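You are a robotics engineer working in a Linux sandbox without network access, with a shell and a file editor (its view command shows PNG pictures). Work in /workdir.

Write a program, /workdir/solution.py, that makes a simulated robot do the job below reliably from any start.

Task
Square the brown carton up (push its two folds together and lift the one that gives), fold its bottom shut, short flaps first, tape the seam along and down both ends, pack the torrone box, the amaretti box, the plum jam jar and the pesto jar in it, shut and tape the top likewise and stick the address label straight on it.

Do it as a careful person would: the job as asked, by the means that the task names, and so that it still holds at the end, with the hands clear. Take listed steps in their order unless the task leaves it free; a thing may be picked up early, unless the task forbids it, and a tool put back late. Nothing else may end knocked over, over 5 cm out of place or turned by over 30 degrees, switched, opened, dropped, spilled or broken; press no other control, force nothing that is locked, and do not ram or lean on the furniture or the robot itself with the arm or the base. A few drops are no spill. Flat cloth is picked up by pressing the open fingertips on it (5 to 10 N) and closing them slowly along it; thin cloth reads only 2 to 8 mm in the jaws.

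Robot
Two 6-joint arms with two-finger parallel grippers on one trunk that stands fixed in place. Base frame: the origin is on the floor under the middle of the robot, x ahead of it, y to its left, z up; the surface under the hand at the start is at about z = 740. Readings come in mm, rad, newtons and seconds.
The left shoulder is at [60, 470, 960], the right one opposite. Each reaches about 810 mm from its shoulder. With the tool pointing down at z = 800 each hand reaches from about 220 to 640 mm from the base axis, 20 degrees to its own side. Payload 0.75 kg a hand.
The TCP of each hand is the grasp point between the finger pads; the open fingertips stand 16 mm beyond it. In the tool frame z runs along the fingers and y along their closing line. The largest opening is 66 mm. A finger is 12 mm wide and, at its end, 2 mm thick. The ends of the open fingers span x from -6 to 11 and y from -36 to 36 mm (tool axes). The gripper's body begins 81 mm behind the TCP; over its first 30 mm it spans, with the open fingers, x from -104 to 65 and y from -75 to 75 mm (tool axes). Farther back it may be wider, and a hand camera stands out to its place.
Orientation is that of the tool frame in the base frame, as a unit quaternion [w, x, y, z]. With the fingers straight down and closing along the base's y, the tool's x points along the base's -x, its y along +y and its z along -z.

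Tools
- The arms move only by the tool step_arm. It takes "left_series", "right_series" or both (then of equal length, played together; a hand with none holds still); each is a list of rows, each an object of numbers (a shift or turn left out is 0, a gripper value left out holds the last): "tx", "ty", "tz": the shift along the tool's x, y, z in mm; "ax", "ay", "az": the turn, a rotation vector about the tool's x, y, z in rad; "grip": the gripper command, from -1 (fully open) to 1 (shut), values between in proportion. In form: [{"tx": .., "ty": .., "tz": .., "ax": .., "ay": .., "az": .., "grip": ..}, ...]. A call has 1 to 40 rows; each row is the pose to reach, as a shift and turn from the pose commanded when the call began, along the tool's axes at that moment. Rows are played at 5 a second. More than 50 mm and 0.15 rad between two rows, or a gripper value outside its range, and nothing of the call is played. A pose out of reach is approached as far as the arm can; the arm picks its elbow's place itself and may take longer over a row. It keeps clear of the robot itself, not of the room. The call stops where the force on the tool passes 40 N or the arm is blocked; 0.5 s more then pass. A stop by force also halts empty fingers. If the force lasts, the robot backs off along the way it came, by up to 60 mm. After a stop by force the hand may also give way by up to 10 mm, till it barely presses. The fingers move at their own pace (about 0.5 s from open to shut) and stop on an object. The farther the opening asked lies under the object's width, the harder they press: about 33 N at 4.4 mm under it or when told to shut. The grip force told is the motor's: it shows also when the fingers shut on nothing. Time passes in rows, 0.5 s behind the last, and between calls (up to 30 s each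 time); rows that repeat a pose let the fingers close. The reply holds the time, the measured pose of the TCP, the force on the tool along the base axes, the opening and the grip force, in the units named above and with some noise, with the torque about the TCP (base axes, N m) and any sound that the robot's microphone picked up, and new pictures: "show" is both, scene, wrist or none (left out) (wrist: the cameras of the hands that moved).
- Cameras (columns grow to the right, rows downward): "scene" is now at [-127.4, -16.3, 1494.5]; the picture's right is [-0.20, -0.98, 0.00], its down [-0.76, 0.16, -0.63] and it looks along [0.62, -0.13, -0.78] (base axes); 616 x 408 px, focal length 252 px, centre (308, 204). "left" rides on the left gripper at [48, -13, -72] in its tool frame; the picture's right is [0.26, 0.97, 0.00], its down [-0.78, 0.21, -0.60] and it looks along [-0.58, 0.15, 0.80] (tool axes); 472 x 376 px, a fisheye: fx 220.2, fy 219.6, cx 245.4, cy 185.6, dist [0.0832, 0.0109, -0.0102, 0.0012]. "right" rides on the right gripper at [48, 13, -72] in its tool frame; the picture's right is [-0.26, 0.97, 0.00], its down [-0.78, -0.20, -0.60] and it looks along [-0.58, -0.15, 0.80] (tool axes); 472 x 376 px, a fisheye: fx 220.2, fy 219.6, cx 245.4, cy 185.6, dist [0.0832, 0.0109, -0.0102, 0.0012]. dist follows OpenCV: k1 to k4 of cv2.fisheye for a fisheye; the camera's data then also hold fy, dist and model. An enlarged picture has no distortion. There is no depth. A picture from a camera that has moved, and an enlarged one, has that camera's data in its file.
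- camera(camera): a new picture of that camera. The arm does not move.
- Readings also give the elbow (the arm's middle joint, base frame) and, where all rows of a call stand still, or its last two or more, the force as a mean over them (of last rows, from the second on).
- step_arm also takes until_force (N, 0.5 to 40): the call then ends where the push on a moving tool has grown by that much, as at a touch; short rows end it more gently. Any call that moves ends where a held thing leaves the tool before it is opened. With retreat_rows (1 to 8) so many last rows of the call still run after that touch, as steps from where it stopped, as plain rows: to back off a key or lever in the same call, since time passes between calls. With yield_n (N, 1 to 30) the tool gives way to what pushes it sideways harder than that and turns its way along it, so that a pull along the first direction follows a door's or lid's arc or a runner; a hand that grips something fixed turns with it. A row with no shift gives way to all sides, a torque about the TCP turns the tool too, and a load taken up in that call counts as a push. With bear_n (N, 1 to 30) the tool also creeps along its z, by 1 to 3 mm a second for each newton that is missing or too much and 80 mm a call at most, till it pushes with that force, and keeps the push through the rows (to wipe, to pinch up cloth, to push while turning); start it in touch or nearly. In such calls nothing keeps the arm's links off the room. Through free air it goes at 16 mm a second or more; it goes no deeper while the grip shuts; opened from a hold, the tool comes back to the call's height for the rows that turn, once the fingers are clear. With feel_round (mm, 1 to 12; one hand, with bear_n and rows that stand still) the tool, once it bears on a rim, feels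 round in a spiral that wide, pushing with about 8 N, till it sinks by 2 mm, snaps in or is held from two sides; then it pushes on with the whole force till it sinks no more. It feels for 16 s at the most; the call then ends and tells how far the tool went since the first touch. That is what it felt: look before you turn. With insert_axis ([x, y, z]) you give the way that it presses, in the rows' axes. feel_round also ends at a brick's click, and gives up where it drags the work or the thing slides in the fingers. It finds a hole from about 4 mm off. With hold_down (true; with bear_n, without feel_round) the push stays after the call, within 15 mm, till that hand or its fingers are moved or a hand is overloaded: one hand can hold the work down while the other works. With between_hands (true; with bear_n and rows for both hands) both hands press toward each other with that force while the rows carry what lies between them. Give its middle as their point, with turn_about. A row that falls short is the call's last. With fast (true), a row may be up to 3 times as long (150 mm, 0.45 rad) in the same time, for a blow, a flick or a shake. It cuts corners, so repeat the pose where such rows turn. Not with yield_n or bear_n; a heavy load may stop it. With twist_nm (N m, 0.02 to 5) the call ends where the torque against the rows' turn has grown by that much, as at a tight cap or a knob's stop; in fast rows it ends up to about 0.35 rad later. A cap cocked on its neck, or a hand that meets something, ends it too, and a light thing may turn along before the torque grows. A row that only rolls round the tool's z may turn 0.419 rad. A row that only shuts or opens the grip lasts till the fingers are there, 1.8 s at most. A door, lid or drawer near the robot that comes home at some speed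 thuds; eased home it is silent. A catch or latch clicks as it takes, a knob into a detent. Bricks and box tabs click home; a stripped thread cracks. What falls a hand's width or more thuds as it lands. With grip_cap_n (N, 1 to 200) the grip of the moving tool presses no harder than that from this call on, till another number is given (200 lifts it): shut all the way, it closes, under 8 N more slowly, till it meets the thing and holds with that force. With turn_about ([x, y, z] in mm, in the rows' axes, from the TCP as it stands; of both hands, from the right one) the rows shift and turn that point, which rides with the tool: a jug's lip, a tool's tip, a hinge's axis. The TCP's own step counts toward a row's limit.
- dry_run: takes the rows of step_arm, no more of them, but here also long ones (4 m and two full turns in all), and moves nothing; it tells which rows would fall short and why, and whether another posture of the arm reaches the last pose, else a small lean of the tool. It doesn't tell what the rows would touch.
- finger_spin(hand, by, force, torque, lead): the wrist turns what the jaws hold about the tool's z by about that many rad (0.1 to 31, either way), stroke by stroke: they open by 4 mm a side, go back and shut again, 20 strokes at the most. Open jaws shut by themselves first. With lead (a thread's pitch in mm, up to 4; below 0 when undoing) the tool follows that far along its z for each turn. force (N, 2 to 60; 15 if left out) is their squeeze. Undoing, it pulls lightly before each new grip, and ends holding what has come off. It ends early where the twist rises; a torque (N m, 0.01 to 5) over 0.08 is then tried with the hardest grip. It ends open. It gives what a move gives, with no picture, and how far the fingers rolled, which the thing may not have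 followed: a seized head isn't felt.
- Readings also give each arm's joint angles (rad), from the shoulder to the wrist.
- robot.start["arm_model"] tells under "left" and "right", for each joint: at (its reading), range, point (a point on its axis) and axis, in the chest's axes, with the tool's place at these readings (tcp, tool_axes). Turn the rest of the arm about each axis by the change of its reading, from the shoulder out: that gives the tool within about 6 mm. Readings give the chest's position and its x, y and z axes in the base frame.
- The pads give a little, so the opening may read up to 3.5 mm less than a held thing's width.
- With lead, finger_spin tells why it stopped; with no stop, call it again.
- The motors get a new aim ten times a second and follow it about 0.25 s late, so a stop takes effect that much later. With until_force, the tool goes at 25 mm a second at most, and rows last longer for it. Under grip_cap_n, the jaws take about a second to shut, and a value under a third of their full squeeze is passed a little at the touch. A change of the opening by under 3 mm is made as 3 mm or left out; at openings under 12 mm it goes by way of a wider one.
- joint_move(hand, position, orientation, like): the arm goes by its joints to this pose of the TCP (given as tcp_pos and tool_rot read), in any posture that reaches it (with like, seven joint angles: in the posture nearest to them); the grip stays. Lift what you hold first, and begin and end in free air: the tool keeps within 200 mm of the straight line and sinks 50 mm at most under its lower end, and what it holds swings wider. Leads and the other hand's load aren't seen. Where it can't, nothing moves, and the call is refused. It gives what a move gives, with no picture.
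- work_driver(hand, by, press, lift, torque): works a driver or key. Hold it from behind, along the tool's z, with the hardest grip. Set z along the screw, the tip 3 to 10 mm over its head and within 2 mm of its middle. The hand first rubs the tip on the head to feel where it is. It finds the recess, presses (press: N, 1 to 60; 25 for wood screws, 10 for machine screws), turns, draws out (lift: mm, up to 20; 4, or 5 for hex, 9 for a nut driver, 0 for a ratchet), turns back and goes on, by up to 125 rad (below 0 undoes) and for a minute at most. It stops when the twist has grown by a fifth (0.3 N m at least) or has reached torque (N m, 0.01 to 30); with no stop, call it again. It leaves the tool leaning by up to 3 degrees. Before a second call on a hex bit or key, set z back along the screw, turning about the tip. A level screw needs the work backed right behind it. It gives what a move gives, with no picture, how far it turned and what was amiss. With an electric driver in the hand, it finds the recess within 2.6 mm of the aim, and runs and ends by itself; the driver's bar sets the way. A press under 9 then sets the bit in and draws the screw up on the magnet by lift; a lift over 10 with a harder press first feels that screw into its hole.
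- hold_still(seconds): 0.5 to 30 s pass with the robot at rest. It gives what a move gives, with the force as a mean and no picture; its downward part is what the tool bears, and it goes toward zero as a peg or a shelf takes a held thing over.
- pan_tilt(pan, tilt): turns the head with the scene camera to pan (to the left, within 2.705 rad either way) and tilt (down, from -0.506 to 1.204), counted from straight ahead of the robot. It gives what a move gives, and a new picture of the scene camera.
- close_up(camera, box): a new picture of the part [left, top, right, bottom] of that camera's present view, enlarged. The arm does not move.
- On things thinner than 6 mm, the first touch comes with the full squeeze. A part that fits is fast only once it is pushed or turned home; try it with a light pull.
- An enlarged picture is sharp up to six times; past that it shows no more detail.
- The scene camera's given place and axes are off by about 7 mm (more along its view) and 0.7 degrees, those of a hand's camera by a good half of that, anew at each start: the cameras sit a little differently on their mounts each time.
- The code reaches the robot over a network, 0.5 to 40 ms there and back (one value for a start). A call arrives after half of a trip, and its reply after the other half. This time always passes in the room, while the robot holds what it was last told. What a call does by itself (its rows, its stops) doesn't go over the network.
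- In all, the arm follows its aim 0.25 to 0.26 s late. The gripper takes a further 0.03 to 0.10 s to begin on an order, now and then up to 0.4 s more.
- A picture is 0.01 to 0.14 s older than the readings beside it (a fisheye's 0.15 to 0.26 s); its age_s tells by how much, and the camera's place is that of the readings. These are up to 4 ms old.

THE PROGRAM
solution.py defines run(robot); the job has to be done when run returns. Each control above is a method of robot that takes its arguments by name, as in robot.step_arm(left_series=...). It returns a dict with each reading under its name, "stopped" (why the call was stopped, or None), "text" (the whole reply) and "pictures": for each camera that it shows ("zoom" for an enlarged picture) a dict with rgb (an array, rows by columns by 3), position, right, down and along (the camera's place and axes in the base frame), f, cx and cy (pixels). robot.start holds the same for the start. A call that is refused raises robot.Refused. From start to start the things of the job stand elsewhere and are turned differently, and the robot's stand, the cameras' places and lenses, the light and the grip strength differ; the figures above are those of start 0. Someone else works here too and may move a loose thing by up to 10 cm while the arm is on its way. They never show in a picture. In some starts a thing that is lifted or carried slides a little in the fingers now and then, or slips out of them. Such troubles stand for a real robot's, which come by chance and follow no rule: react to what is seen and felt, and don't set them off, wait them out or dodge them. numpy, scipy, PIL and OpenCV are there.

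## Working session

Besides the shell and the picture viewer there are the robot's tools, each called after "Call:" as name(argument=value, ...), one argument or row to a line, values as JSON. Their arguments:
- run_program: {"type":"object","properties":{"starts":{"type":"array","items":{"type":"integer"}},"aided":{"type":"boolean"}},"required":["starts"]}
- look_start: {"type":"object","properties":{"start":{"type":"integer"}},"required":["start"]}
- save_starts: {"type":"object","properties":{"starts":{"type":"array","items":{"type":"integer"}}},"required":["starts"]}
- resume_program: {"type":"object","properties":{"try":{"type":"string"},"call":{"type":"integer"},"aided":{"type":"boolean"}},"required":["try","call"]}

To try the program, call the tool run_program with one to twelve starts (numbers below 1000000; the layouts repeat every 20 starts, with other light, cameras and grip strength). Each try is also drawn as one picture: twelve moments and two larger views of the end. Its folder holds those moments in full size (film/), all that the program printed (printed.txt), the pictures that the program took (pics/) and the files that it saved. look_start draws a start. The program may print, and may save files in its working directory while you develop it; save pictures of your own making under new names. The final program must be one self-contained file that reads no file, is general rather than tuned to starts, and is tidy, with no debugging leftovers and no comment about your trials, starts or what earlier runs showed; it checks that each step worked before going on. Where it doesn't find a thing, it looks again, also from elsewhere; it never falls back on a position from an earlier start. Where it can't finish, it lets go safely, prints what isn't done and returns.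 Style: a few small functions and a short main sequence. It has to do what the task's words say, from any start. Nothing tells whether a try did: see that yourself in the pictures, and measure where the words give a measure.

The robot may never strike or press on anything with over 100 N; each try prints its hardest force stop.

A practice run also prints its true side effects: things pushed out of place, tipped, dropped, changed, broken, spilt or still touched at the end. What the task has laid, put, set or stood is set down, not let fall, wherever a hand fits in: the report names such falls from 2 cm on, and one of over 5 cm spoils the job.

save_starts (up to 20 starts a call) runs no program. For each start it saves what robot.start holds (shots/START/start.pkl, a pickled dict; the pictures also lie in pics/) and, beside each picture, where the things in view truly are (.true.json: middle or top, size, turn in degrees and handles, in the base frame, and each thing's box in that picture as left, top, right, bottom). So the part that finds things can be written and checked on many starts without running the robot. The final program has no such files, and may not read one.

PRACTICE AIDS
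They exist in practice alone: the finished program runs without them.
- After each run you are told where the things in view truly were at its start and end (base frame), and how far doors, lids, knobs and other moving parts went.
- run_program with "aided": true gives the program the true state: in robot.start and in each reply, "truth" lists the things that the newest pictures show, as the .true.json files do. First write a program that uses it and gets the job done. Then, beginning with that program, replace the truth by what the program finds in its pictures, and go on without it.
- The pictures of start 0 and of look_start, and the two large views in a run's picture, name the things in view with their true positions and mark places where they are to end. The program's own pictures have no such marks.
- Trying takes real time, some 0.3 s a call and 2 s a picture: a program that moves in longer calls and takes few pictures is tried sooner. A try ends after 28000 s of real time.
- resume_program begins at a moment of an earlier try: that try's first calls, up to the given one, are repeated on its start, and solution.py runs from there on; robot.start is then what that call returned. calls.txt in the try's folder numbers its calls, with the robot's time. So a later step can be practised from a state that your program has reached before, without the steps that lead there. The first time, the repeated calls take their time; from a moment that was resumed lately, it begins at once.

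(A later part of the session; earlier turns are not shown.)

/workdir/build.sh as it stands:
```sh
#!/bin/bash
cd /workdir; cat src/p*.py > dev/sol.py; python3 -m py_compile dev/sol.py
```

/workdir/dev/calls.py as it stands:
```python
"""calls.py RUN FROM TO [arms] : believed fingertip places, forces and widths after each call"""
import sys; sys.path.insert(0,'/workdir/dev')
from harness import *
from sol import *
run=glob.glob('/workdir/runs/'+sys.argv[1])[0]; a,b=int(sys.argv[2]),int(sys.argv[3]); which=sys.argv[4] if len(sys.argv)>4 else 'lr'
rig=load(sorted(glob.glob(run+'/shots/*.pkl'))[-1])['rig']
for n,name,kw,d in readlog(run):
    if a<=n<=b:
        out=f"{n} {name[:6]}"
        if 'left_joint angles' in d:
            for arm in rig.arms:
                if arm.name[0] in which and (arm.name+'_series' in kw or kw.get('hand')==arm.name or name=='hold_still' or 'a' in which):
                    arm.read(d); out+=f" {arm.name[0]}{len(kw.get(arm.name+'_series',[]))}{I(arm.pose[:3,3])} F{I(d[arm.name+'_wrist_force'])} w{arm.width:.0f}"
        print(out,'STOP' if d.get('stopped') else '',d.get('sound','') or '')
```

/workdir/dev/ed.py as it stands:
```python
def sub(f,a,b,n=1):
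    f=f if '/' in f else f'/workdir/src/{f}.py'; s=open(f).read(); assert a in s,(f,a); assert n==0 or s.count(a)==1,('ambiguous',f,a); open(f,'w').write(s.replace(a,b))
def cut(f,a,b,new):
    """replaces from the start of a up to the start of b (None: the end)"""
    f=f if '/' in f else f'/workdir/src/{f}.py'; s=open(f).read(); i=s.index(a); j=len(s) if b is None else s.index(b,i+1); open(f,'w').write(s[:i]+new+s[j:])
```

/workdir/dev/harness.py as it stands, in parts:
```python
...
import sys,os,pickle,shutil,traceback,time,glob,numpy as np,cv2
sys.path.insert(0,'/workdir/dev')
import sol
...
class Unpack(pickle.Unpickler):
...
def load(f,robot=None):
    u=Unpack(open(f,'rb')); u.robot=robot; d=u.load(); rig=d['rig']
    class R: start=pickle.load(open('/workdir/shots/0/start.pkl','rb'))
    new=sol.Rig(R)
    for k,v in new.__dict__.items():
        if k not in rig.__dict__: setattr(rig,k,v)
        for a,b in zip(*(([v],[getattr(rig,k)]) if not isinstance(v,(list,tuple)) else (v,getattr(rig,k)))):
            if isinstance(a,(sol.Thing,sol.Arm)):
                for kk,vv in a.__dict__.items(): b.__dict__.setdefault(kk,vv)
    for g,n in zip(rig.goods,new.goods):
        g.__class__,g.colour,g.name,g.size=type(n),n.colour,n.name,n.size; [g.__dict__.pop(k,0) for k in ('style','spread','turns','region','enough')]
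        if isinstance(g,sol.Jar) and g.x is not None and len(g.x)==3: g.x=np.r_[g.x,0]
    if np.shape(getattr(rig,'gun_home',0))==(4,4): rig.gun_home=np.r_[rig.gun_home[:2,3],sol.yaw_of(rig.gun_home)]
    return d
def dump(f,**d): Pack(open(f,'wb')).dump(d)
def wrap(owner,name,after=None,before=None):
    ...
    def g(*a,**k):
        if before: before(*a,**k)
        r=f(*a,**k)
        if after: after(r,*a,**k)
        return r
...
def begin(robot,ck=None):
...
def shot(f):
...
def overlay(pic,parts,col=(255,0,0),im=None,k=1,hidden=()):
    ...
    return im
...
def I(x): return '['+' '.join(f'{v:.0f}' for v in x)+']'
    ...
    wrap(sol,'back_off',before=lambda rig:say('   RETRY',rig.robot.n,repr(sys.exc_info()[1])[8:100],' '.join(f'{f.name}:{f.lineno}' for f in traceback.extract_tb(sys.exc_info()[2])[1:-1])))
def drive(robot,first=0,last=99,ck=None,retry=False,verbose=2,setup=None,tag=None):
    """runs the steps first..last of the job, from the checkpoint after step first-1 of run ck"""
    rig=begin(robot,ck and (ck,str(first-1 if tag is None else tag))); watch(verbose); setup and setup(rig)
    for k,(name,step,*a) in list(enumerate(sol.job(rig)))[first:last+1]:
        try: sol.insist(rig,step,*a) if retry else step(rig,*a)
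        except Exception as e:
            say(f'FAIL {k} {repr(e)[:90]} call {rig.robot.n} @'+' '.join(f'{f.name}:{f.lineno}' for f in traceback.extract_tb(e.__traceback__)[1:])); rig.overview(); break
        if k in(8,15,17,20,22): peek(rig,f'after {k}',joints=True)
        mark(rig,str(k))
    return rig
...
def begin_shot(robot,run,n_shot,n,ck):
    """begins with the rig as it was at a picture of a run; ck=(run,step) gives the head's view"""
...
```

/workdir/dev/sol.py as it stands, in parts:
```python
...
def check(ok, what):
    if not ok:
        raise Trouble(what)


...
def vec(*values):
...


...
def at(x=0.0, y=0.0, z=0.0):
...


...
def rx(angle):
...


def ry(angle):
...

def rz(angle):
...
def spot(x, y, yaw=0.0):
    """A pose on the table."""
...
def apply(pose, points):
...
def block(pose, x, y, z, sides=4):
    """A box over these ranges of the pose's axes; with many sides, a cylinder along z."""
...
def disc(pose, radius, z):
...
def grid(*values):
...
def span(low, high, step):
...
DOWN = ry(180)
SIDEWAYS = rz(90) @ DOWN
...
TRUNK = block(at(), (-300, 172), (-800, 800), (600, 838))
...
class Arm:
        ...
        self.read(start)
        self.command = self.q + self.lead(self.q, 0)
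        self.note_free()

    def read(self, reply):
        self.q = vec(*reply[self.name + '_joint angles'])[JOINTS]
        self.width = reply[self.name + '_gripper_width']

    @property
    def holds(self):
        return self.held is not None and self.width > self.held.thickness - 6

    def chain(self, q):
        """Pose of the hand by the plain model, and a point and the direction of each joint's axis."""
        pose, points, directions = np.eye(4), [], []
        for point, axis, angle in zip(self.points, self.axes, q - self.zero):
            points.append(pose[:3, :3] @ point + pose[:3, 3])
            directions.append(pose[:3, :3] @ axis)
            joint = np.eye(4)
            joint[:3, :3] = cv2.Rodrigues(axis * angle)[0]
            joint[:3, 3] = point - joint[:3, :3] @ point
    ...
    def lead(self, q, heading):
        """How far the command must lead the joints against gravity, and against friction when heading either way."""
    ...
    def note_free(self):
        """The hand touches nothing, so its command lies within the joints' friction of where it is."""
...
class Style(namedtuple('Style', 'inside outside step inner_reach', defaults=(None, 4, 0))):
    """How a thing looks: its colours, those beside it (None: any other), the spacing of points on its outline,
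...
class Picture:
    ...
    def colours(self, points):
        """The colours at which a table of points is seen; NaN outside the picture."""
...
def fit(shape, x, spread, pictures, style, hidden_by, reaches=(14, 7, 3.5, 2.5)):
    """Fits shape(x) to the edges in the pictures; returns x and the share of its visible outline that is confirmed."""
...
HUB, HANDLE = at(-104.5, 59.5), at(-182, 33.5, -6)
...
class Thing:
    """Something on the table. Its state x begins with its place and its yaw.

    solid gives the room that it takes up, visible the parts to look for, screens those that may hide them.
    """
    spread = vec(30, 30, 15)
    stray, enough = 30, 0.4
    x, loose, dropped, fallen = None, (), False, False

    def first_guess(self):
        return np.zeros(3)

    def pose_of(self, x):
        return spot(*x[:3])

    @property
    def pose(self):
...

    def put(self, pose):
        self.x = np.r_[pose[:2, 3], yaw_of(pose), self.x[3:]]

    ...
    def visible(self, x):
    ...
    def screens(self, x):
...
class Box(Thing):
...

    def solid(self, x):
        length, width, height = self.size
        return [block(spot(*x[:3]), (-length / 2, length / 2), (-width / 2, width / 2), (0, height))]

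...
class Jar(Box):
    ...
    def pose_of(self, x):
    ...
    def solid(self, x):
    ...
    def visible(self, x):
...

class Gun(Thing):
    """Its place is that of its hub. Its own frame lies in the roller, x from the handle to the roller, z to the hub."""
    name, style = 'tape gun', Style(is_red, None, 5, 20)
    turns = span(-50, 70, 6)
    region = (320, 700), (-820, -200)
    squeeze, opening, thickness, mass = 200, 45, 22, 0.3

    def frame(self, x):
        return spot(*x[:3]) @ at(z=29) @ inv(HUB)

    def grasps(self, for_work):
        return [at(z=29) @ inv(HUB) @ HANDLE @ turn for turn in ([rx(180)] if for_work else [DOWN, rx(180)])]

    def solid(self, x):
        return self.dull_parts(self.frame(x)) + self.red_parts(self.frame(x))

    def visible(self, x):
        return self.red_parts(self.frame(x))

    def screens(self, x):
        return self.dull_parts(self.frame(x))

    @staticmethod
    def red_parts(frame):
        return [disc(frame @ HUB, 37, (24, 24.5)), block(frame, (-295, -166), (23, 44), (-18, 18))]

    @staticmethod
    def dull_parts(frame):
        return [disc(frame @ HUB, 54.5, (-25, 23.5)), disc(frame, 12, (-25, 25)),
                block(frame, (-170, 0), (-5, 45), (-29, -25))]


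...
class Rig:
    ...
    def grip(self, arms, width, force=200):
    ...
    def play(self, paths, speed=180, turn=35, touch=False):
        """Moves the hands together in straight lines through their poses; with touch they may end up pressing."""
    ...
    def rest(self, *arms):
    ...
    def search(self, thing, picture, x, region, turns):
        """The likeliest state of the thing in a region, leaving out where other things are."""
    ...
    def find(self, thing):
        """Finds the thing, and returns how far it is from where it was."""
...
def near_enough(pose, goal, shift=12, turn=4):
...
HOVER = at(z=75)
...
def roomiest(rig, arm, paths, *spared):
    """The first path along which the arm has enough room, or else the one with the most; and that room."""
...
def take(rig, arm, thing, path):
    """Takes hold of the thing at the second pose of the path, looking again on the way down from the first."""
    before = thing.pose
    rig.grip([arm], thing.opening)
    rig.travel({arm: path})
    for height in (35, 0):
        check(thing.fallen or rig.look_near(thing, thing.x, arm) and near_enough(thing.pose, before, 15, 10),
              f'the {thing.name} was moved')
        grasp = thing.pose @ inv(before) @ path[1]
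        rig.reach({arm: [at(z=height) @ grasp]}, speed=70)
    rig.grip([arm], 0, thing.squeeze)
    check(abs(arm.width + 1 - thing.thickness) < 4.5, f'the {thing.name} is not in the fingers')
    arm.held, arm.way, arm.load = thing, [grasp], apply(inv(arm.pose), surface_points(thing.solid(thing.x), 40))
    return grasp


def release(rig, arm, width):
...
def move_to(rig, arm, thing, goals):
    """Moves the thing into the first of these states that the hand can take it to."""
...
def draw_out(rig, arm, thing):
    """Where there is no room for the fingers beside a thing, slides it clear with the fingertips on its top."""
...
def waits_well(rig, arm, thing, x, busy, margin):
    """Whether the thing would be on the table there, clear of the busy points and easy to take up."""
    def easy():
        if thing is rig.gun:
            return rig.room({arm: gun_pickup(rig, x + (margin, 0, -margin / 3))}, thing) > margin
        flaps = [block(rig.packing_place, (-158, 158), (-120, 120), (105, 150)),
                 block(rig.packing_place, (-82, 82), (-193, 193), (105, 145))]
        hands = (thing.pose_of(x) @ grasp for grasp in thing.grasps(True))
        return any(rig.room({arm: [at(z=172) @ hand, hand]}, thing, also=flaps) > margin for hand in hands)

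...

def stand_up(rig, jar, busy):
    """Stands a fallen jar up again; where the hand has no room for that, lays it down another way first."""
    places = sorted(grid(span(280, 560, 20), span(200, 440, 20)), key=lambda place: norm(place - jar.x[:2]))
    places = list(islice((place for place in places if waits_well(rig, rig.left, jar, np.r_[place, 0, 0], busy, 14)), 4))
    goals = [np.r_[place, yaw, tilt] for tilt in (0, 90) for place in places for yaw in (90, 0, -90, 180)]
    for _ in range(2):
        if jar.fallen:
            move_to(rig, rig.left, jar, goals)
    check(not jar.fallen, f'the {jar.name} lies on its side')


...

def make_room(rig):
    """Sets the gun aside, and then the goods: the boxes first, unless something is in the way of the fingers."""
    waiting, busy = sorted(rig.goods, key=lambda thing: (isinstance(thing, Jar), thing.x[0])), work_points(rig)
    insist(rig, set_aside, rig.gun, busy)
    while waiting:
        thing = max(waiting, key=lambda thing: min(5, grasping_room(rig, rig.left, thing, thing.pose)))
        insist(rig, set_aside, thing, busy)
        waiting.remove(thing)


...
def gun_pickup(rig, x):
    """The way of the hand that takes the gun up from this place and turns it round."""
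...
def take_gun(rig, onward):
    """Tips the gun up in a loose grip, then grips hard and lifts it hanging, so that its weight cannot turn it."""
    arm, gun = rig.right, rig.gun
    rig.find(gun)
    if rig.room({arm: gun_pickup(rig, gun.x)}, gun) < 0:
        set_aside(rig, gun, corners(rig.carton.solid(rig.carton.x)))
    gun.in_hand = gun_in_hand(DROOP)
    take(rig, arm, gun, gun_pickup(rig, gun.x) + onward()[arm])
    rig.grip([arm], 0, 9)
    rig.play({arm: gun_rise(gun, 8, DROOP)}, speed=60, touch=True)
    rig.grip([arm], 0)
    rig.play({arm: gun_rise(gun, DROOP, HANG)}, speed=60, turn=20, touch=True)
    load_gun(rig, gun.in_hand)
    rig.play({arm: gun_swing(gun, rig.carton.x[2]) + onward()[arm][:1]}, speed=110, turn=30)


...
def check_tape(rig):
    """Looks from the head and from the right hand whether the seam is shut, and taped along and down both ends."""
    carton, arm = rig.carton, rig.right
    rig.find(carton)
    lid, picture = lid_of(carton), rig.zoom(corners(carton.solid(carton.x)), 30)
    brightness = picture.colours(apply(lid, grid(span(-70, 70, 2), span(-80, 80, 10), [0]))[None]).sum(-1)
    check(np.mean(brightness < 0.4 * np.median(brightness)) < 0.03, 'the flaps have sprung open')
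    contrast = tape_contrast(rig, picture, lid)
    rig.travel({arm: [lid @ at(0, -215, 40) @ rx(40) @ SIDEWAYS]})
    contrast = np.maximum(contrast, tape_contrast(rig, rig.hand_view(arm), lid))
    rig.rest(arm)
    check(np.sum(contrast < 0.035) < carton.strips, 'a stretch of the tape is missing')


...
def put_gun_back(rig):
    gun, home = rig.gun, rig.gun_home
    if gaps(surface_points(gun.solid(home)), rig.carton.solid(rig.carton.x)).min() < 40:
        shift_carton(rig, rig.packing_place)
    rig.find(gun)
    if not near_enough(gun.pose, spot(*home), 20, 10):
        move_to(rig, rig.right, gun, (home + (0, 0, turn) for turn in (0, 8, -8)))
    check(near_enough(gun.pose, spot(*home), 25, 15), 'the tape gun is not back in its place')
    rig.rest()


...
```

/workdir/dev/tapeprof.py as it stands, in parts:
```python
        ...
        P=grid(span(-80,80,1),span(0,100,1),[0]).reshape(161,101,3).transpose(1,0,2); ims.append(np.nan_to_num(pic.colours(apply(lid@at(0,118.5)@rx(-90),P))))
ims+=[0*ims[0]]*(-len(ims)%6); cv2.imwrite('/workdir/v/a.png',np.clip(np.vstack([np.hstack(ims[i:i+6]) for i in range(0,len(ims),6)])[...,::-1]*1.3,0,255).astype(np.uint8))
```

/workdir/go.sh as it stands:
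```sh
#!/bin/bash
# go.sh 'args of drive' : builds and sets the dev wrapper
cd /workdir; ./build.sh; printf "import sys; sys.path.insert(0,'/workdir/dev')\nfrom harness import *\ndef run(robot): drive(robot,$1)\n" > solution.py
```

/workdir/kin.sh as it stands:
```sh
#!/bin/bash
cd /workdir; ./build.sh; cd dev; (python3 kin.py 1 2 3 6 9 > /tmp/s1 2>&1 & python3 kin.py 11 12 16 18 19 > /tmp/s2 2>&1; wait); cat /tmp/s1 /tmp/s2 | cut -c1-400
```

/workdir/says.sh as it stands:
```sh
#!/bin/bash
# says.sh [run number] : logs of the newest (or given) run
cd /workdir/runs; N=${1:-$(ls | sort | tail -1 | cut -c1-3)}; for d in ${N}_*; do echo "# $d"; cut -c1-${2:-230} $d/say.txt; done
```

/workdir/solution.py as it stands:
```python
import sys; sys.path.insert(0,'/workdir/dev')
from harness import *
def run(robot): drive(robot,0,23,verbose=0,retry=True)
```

```bash
cd /workdir && cat > /tmp/e3.py <<'EOF'
import sys; sys.path.insert(0,'/workdir/dev')
from ed import *
sub('p9',"lid @ at(0, -215, 40) @ rx(40) @ SIDEWAYS","lid @ at(-30, -205, 60) @ rz(-20) @ rx(54) @ SIDEWAYS")
sub('p9',"np.median(brightness)) < 0.03","np.median(brightness)) < 0.025")
cut('p4','class Gun(Thing)','    def solid(self, x):\n        return self.dull','''class Gun(Thing):
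    """Its place is that of its hub; x goes on with its roll, which is 180 where it has fallen plate upward.

    Its own frame lies in the roller, with x from the handle to the roller and z away from the plate.
    """
    name, style = 'tape gun', Style(is_red, None, 5, 20)
    spread = vec(30, 30, 15, 1e-3)
    turns = span(-50, 70, 6)
    region = (320, 700), (-820, -200)
    squeeze, opening, thickness, mass = 200, 45, 22, 0.3

    def first_guess(self):
        return np.zeros(4)

    def trials(self, x, turns):
        return grid(span(-180, 174, 6), (0, 180)) if self.dropped else grid(turns, [x[3]])

    def frame(self, x):
        return spot(*x[:3]) @ at(z=29) @ rx(x[3]) @ inv(HUB)

    def grasps(self, for_work):
        return [at(z=29) @ inv(HUB) @ HANDLE @ turn for turn in (DOWN, rx(180))]

''')
sub('p4',"        return self.red_parts(self.frame(x))\n","        return self.red_parts(self.frame(x), -1 if x[3] > 90 else 1)\n")
sub('p4',"    def red_parts(frame):\n        return [disc(frame @ HUB, 37, (24, 24.5)),","    def red_parts(frame, side=1):\n        return [disc(frame @ HUB, 37, side * vec(24, 24.5)),")
sub('p4','''    @property
    def fallen(self):
        return self.x is not None and self.x[3] > 45

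''','')
sub('p4',"    x, loose, dropped, fallen = None, (), False, False\n","    x, loose, dropped = None, (), False\n")
sub('p4','''    def put(self, pose):''','''    @property
    def fallen(self):
        return self.x is not None and any(self.x[3:] > 45)

    def put(self, pose):''')
sub('p8',"x + (margin, 0, -margin / 3))","x + (margin, 0, -margin / 3, 0))")
cut('p8','def stand_up','def make_room','''def waiting_places(rig, arm, thing, busy):
    """States in which the thing waits well: for the gun the nearest first, for goods those farthest to the left."""
    if thing is rig.gun:
        places = sorted(grid(span(430, 550, 30), span(-860, -520, 20), (0, 15), [0]), key=lambda x: norm(x - thing.x))
    else:
        stances = ([0], [0]) if isinstance(thing, Jar) else ([0, 90],)
        places = sorted(grid(span(250, 580, 15), span(190, 460, 15), *stances),
                        key=lambda x: norm(x[:2] - thing.x[:2]) if thing.fallen else -x[1] - 0.3 * x[0])
    return (x for x in places if waits_well(rig, arm, thing, x, busy, 14))


def stand_up(rig, arm, jar, places):
    """Stands a fallen jar up again; where the hand has no room for that, lays it down another way first."""
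    goals = [np.r_[x[:2], yaw, tilt] for tilt in (0, 90) for x in places for yaw in (90, 0, -90, 180)]
    for _ in range(2):
        if jar.fallen:
            move_to(rig, arm, jar, goals)


def turn_over(rig, arm, gun, places):
    """Hangs a fallen gun from the end of its handle, turns it round and lays it down on its plate."""
    def arc(x, turn, top, lean):
        nose = spot(*apply(gun.frame(x), (10, HANDLE[1, 3], 0))[:2], x[2])
        return [nose @ ry(share * top) @ at(-265, 0, 23) @ ry(-share * (top + lean)) @ rz(turn) @ DOWN
                for share in np.linspace(0, 1, 10)]

    def path(x, turn, way):
        up, down = arc(gun.x, turn, 88, 0), arc(x, turn + 180, 72, 24)[::-1]
        start, end = at(z=25) @ up[-1], at(z=40) @ down[0]
        over, spin = at(*(end - start)[:3, 3]) @ start, way * (way * (x[2] - gun.x[2] + 180) % 360)
        return [HOVER @ up[0], *up, start, *(over @ rz(-spin * share) for share in (0, 0.4, 0.8)), end, *down]

    room, way = roomiest(rig, arm, (path(*choice) for choice in product(places, (0, 180), (1, -1))), gun)
    check(room > -5, 'the tape gun cannot be turned over')
    take(rig, arm, gun, way)
    for squeeze, part in ((9, way[2:11]), (gun.squeeze, way[11:17]), (9, [*way[17:], at(z=-2) @ way[-1]])):
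        rig.grip([arm], 0, squeeze)
        rig.play({arm: part}, speed=60, touch=True)
    release(rig, arm, gun.opening)
    rig.play({arm: [HOVER @ arm.aim]}, speed=110)
    gun.dropped = True
    rig.rest(arm)
    rig.find(gun)


def set_aside(rig, thing, busy):
    """Moves a thing to where it waits well, unless it does so already."""
    arm, set_right = (rig.right, turn_over) if thing is rig.gun else (rig.left, stand_up)
    rig.find(thing)
    if thing.fallen:
        set_right(rig, arm, thing, list(islice(waiting_places(rig, arm, thing, busy), 4)))
        check(not thing.fallen, f'the {thing.name} lies the wrong way up')
    if not waits_well(rig, arm, thing, thing.x, busy, 6):
        if thing is not rig.gun:
            draw_out(rig, arm, thing)
        move_to(rig, arm, thing, waiting_places(rig, arm, thing, busy))


''')
sub('p9',"    if rig.room({arm: gun_pickup(rig, gun.x)}, gun) < 0:","    if gun.fallen or rig.room({arm: gun_pickup(rig, gun.x)}, gun) < 0:")
sub('p9',"""    if not near_enough(gun.pose, spot(*home), 20, 10):
        move_to(rig, rig.right, gun, (home + (0, 0, turn) for turn in (0, 8, -8)))
    check(near_enough(gun.pose, spot(*home), 25, 15),""","""    if not near_enough(gun.pose, gun.pose_of(home), 20, 10):
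        move_to(rig, rig.right, gun, (home + (0, 0, turn, 0) for turn in (0, 8, -8)))
    check(near_enough(gun.pose, gun.pose_of(home), 25, 15),""")
sub('/workdir/dev/harness.py',"    return d\ndef dump","    if rig.gun.x is not None and len(rig.gun.x)==3: rig.gun.x=np.r_[rig.gun.x,0]\n    if np.shape(getattr(rig,'gun_home',0))==(3,): rig.gun_home=np.r_[rig.gun_home,0]\n    return d\ndef dump")
sub('/workdir/dev/harness.py',"def drive(robot,first=0,last=99,ck=None,retry=False,verbose=2,setup=None,tag=None):","def drive(robot,first=0,last=99,ck=None,retry=False,verbose=2,setup=None,tag=None,at_shot=None):")
sub('/workdir/dev/harness.py',"    rig=begin(robot,ck and (ck,str(first-1 if tag is None else tag))); watch","    ck=ck and (ck,str(first-1 if tag is None else tag)); rig=begin_shot(robot,ck[0],*at_shot,ck) if at_shot else begin(robot,ck); watch")
EOF
python3 /tmp/e3.py && ./build.sh && grep -n "gun" dev/world.py | cut -c1-200; sed -n 388,395p runs/088_start17/calls.txt | cut -c1-80; python3 - <<'EOF'
import sys; sys.path[:0]=['/workdir/dev']
from harness import *
from sol import *
d=shot('/workdir/runs/088_start17/shots/0395.pkl'); rig=d['rig']; g=rig.gun; t=time.time(); print(g.dropped,I(g.x))
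x=rig.search(g,d['pic'],g.x,g.x[:2,None]+(-140,140),[0]); print(I(x),time.time()-t)
x=rig.search(g,d['pic'],g.x,g.region,[0]); print(I(x),time.time()-t)
for n in range(396,403):
    e=shot(f'/workdir/runs/088_start17/shots/{n:04d}.pkl')
    if e['data']['f']>400:
        y=rig.search(g,e['pic'],x,x[:2,None]+(-30,30),[0]); print(n,I(y),*[np.round(v,2) for v in fit(g.visible,y,g.spread,[e['pic']],g.style,g.screens(y))],e['T'].get('red tape gun',{}).get('handles'))
EOF
```

```text
8:    for th,x in zip((rig.carton,rig.leaflet,rig.gun,rig.label,*rig.goods),W['x']): th.x=np.r_[x,0] if isinstance(th,Jar) and len(x)==3 else x.copy()
16:        ths=(new.carton,new.leaflet,new.gun,new.label,*new.goods)
388 481.7 s step_arm
389 484.0 s step_arm
390 484.9 s step_arm
391 487.2 s step_arm
392 488.9 s joint_move
393 490.8 s joint_move
394 490.8 s close_up
395 492.2 s camera
True [461 -618 17 0]
[364 -515 42 180] 2.2972426414489746
[370 -510 42 180] 7.496389150619507
396 [370 -516 42 180] [ 369.2 -516.8   43.2  180. ] 0.52 [[258.0, -592.0, 761.0]]
397 [370 -516 42 180] [ 368.7 -515.7   43.9  180. ] 0.52 [[258.0, -592.0, 761.0]]
400 [370 -516 42 180] [ 375.5 -522.    38.6  180. ] 0.44 [[258.0, -592.0, 761.0]]
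401 [370 -516 42 180] [ 375.6 -522.4   38.4  180. ] 0.44 [[258.0, -592.0, 761.0]]
```

```bash
cd /workdir && sed -i 's/if isinstance(th,Jar) and len(x)==3/if isinstance(th,(Jar,Gun)) and len(x)==3/' dev/world.py && cat >> dev/harness.py <<'EOF'
def resync(rig):
    """after begin_shot: takes the arms as they are at the resumed call"""
    for a in rig.arms: a.read(rig.robot.start); a.command=a.q+a.lead(a.q,0); a.note_free()
    rig.rest()
EOF
./go.sh "8,8,ck='088_start17',verbose=1,retry=True,at_shot=(394,391),setup=resync"; (./kin.sh | grep -o "^[0-9]* sim\|FAIL.*\|\[\(8\|19\|20\|10\|7\) [^]]*\]" | tr '\n' ' ')
```

```text
1 sim 2 sim [8 l:label=4@1419] [10 l:trunk=5@1472] [20 l:label=4@1419] 3 sim [10 l:trunk=5@1472] 6 sim [10 l:trunk=5@1472] 9 sim [10 l:trunk=5@1472] 11 sim [8 l:label=4@1419] [10 l:trunk=5@1472] [20 l:label=-1@1946] 12 sim 16 sim [10 l:trunk=5@1472] 18 sim 19 sim [8 l:label=4@1419] [10 l:trunk=5@1472] [20 l:label=4@1950] 
```

Call:
resume_program(
  try="088_start17",
  call=391,
  aided=true,
)

```text
start 17: the program ran to its end; ended at 697 s after 120 calls; force stops 1, the hardest at 54 N; side effects: none; picture: runs/089_start17/film.png
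truly, at the start (base frame, mm): brown carton middle [345.0, -170.0, 742.0], turned -90.0 degrees; torrone box middle [310.0, 45.0, 755.0], turned -89.0 degrees; brown carton inside top [295.0, -170.0, 823.0], turned -90.0 degrees; amaretti box middle [393.0, 40.0, 758.0], turned -89.0 degrees; plum jam jar middle [223.0, 106.0, 770.0], turned 140.0 degrees; pesto jar middle [308.0, 180.0, 770.0], turned 1.0 degrees; address label middle [505.0, 40.0, 815.0], turned -90.0 degrees; brown carton left wall middle [345.0, -135.0, 748.0], turned to 2.0 degrees (shut 90.0, open 0.0); brown carton left bottom flap middle [253.0, -135.0, 748.0], turned to 0.0 degrees (shut 90.0, open 0.0); brown carton front bottom flap middle [249.0, -170.0, 742.0], turned to 0.0 degrees (shut 90.0, open 0.0); brown carton left top flap middle [437.0, -135.0, 748.0], turned to 0.0 degrees (shut 90.0, open 0.0); label feeder middle [531.0, 40.0, 777.0], turned -90.0 degrees; brown carton front top flap middle [441.0, -170.0, 742.0], turned to 0.0 degrees (shut 90.0, open 0.0); brown carton back wall middle [345.0, -330.0, 751.0], turned to 178.0 degrees (shut 90.0, open 0.0); brown carton back bottom flap middle [249.0, -330.0, 751.0], turned to 0.0 degrees (shut 90.0, open 0.0); brown carton back top flap middle [441.0, -330.0, 751.0], turned to 0.0 degrees (shut 90.0, open 0.0)
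truly, at the end (base frame, mm): brown carton middle [267.0, -248.0, 876.0], turned -57.0 degrees; torrone box middle [580.0, 394.0, 755.0], turned 0.0 degrees; brown carton inside top [336.0, -204.0, 926.0], turned -57.0 degrees; amaretti box middle [419.0, 396.0, 758.0], turned 0.0 degrees; plum jam jar middle [581.0, 305.0, 770.0], turned 135.0 degrees; pesto jar middle [255.0, 398.0, 770.0], turned 1.0 degrees; address label middle [505.0, 40.0, 815.0], turned -90.0 degrees; brown carton right wall middle [401.0, -305.0, 876.0], turned to 87.6 degrees (shut 90.0, open 0.0); brown carton right bottom flap middle [380.0, -271.0, 922.0], turned to 99.3 degrees (shut 90.0, open 0.0); brown carton front bottom flap middle [301.0, -226.0, 932.0], turned to 90.4 degrees (shut 90.0, open 0.0); red tape gun middle [412.0, -549.0, 769.0], turned 9.0 degrees; brown carton back bottom flap middle [374.0, -187.0, 932.0], turned to 90.5 degrees (shut 90.0, open 0.0); brown carton right top flap middle [400.0, -305.0, 784.0], turned to 0.0 degrees (shut 90.0, open 0.0); brown carton back wall middle [408.0, -165.0, 876.0], turned to 92.4 degrees (shut 90.0, open 0.0); brown carton left bottom flap middle [295.0, -143.0, 922.0], turned to 98.4 degrees (shut 90.0, open 0.0); brown carton front top flap middle [267.0, -248.0, 780.0], turned to -0.0 degrees (shut 90.0, open 0.0)
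truly, parts that move: brown carton left wall turns from 90 (shut) to 0 (open) degrees: 2 at the start, 2 to 135 on the way, 87.6 at the end; brown carton left bottom flap turns from 90 (shut) to 0 (open) degrees: 0 at the start, 0 to 161.6 on the way, 98.4 at the end; brown carton front bottom flap turns from 90 (shut) to 0 (open) degrees: 0 at the start, 0 to 90.5 on the way, 90.4 at the end; brown carton left top flap turns from 90 (shut) to 0 (open) degrees: 0 at the start, 0 to 0 on the way, 0 at the end; brown carton front top flap turns from 90 (shut) to 0 (open) degrees: 0 at the start, -0.3 to 4 on the way, -0 at the end; brown carton back wall turns from 90 (shut) to 0 (open) degrees: 178 at the start, 45 to 178 on the way, 92.4 at the end; brown carton back bottom flap turns from 90 (shut) to 0 (open) degrees: 0 at the start, 0 to 90.5 on the way, 90.5 at the end; brown carton back top flap turns from 90 (shut) to 0 (open) degrees: 0 at the start, -0.7 to 2.9 on the way, 0 at the end
```

```bash
cd /workdir && ./says.sh 089 170; python3 dev/calls.py 089_start17 398 425 r | grep -v "close_\|camera" | cut -c1-70 | paste - - 
```

```text
# 089_start17
   394 head carton 0.84 [336 -205 33 87 52 103 50 99] err[0 -1 -0] kB53 k92 fB53 lB98 l88 rB99
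   396 head tape gu 0.53 [372 -524 38 180] err[20 -22 -9] 
   397 head tape gu 0.53 [372 -523 38 180] err[19 -21 -9] 
  !! stopped 401 stopped in row 3 (right hand): the force on the tool passed its limit 
   RETRY 401 'a move was stopped (stopped in row 3 (right hand): the force on the tool passed its limit a tape_seam:1927 take_gun:1830 set_aside:1695 turn_over:1679 take:
   408 head carton 0.84 [336 -205 33 87 52 104 50 98] err[0 -1 -0] kB53 k92 fB53 lB98 l88 rB99
   409 head tape gu 0.53 [374 -524 40 180] err[21 -21 -9] 
   410 head tape gu 0.53 [374 -524 40 180] err[21 -21 -9] 
   451 head carton 0.79 [336 -205 33 87 52 104 50 98] err[0 -1 -0] kB53 k92 fB53 lB98 l88 rB99 r88
   455 head carton 0.92 [336 -205 33 88 90 90 89 90] err[0 -1 -0] kB90 k92 fB90 lB98 l88 rB99
   504 head carton 0.91 [336 -205 33 88 88 89 87 90] err[1 -2 -0] kB90 k92 fB90 lB98 rB99 r88
   tape 509 [20 18 56 55 34 30 29 28 28 36 37 14 9]
 * 510 after 8 C [267 -248 876 33] kB90 k92 fB90 lB98 rB99 r88 l[390 478 1020]F[1 -0 -1] r[395 -469 1025]F[5 -1 2]
== 8 call 511 t 697 real 750
398 step_a r1[396 -469 1021] F[2 1 3] w45  	399 joint_ r0[239 -597 839] F[4 -3 -1] w45  
400 step_a r3[237 -596 797] F[3 -1 2] w45  	401 step_a r3[243 -601 775] F[-1 0 5] w45 STOP 
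402 step_a  	403 step_a  
404 step_a r1[242 -600 775] F[0 1 0] w53  	405 step_a r9[239 -599 907] F[-2 1 -4] w53  
406 joint_  	407 joint_ r0[395 -470 1023] F[-6 -0 -4] w53  
411 step_a r1[396 -469 1024] F[-7 -1 -3] w45  	412 joint_ r0[243 -601 839] F[4 -2 -1] w45  
413 step_a r3[243 -600 798] F[0 -2 3] w45  	414 step_a r3[244 -600 764] F[1 -1 2] w45  
415 step_a r1[241 -600 762] F[2 0 2] w45  	416 step_a r1[241 -600 762] F[4 -2 -4] w45  
417 step_a r1[240 -600 762] F[3 -2 1] w22  	418 step_a r1[240 -600 762] F[4 -2 0] w22  
419 step_a r36[455 -424 1001] F[-8 -1 -5] w22  	420 step_a r1[455 -423 1002] F[-6 -1 -5] w22  
421 step_a r40[488 -533 1033] F[10 -2 -1] w22  	422 step_a r8[490 -533 999] F[2 0 5] w22  
423 step_a r1[489 -531 997] F[3 0 4] w22  	424 step_a r37[290 -585 761] F[0 -2 1] w23  
425 step_a r1[289 -583 759] F[-0 -0 2] w45  	
```

```bash
cd /workdir && python3 - <<'EOF'
import sys; sys.path[:0]=['/workdir/dev']
from harness import *
from sol import *
d=shot('/workdir/runs/089_start17/shots/0397.pkl'); rig=d['rig']; g=rig.gun; pic=d['pic']; x=vec(365-1,-513-2,47,180); F=g.frame(x)
im=d['data']['rgb'].copy(); overlay(pic,g.visible(x),(255,255,0),im=im); overlay(pic,g.screens(x)[2:],(0,255,0),im=im)
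P=grid(span(-320,30,.7),span(-40,130,.7),[-29]).reshape(501,-1,3).transpose(1,0,2); top=np.nan_to_num(pic.colours(apply(F,P))).clip(0,255).astype(np.uint8)
for u in range(-300,1,50): cv2.line(top,(int((u+320)/.7),0),(int((u+320)/.7),300),(255,255,255))
for v in range(0,101,50): cv2.line(top,(0,int((v+40)/.7)),(500,int((v+40)/.7)),(255,255,255))
cv2.imwrite('/workdir/v/a.png',np.hstack([im,np.pad(top,((0,im.shape[0]-top.shape[0]),(0,0),(0,0)))])[...,::-1])
EOF
```

```text
Traceback (most recent call last):
  File "<stdin>", line 6, in <module>
ValueError: cannot reshape array of size 367464 into shape (501,newaxis,3)
```

View /workdir/v/a.png

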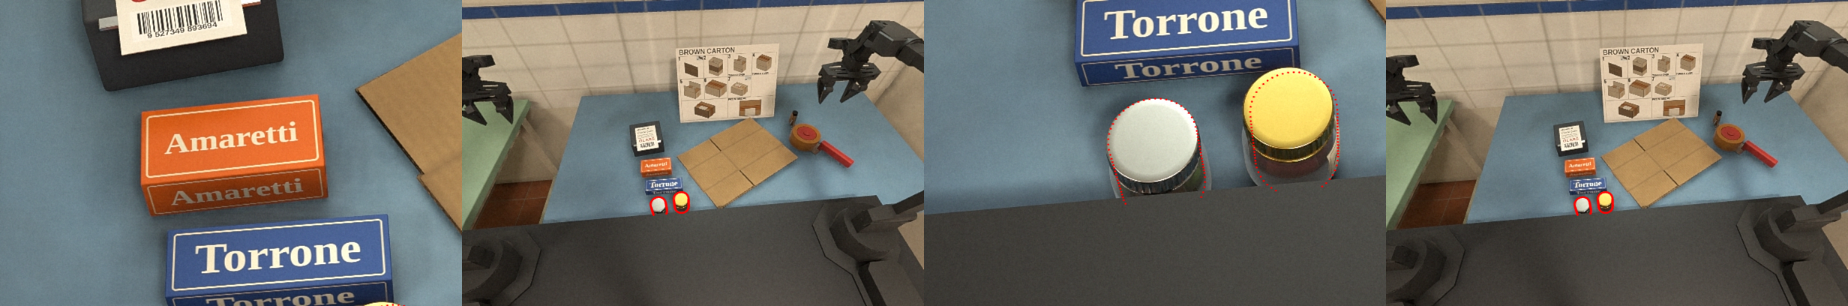

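```bash
cd /workdir && python3 - <<'EOF'
import sys; sys.path[:0]=['/workdir/dev']
from harness import *
from sol import *
d=shot('/workdir/runs/089_start17/shots/0397.pkl'); rig=d['rig']; g=rig.gun; pic=d['pic']; x=vec(365-1,-513-2,47,180); F=g.frame(x)
im=d['data']['rgb'].copy(); overlay(pic,g.visible(x),(255,255,0),im=im); overlay(pic,g.screens(x)[2:],(0,255,0),im=im)
U,V=np.arange(-320,30,.7),np.arange(-40,130,.7); P=grid(U,V,[-29]).reshape(len(U),-1,3).transpose(1,0,2); top=np.nan_to_num(pic.colours(apply(F,P))).clip(0,255).astype(np.uint8).copy()
for u in range(-300,1,50): cv2.line(top,(int((u+320)/.7),0),(int((u+320)/.7),300),(255,255,255))
for v in range(0,101,50): cv2.line(top,(0,int((v+40)/.7)),(500,int((v+40)/.7)),(255,255,255))
cv2.imwrite('/workdir/v/a.png',np.hstack([im,np.pad(top,((0,im.shape[0]-top.shape[0]),(0,0),(0,0)))])[...,::-1]); print(d['T']['red tape gun'])
EOF
```

```text
{'name': 'red tape gun', 'centre': [333.0, -535.0, 767.0], 'size': [307.0, 125.0, 58.0], 'yaw': 47.0, 'tilt': 176, 'foot_top_z': [727.0, 808.0], 'handles': [[258.0, -592.0, 761.0]]}
```

View /workdir/v/a.png

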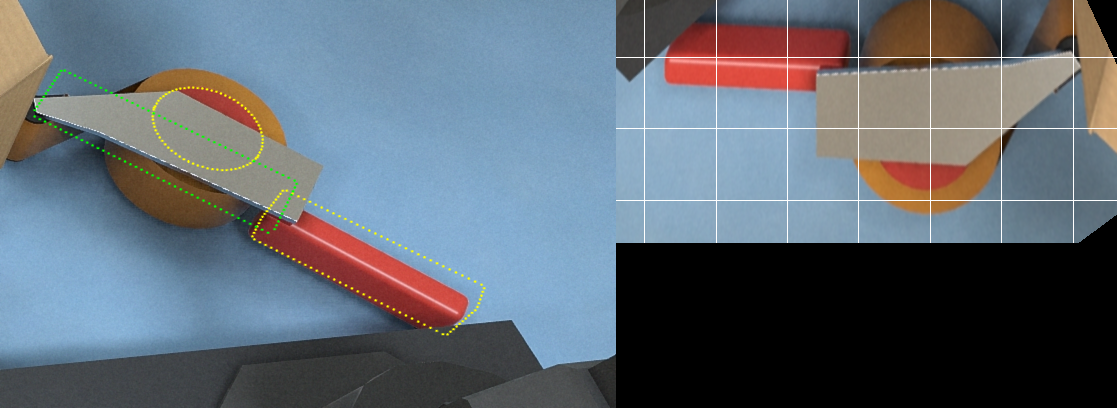

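```bash
cd /workdir && cat > /tmp/e4.py <<'EOF'
import sys; sys.path.insert(0,'/workdir/dev')
from ed import *
sub('p4',"at(z=29) @ rx(x[3]) @ inv(HUB)","at(z=29) @ ry(-4 * (x[3] > 90)) @ rx(x[3]) @ inv(HUB)")
sub('p4',"                block(frame, (-170, 0), (-5, 45), (-29, -25))]","                block(frame, (-70, 0), (-5, 45), (-29, -25)), block(frame, (-180, -70), (10, 76), (-29, -25))]")
sub('p8',"    rig.grip([arm], thing.opening)\n","    rig.grip([arm], 66 if thing.fallen else thing.opening)\n")
sub('p8',"at(-265, 0, 23)","at(-265, 0, 18)")
EOF
python3 /tmp/e4.py && ./build.sh && python3 - <<'EOF'
import sys; sys.path[:0]=['/workdir/dev']
from harness import *
from sol import *
for n in (396,397,409,410):
    e=shot(f'/workdir/runs/089_start17/shots/{n:04d}.pkl'); rig=e['rig']; g=rig.gun; g.dropped=n==396
    x=rig.search(g,e['pic'],g.x,vec(365,-513)[:,None]+(-30,30),40+span(-12,12,4)); x2,s=fit(g.visible,x,g.spread,[e['pic']],g.style,[TRUNK]+g.screens(x)); print(n,I(x),I(x2),round(s,2),I(apply(g.frame(x2),(-255,33.5,0))))
print(I(apply(g.frame(vec(364,-515,47,180)),(-255,33.5,0))))
EOF
```

```text
396 [365 -513 48 180] [372 -522 43 180] 0.61 [244 -605 759]
397 [365 -513 48 180] [372 -522 43 180] 0.6 [244 -605 759]
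409 [365 -519 48 180] [374 -523 44 180] 0.61 [248 -609 759]
410 [365 -519 48 180] [373 -523 44 180] 0.62 [248 -609 759]
[243 -607 759]
```

```bash
cd /workdir; ./go.sh "0,23,verbose=0,retry=True"
```

```text
(no output)
```

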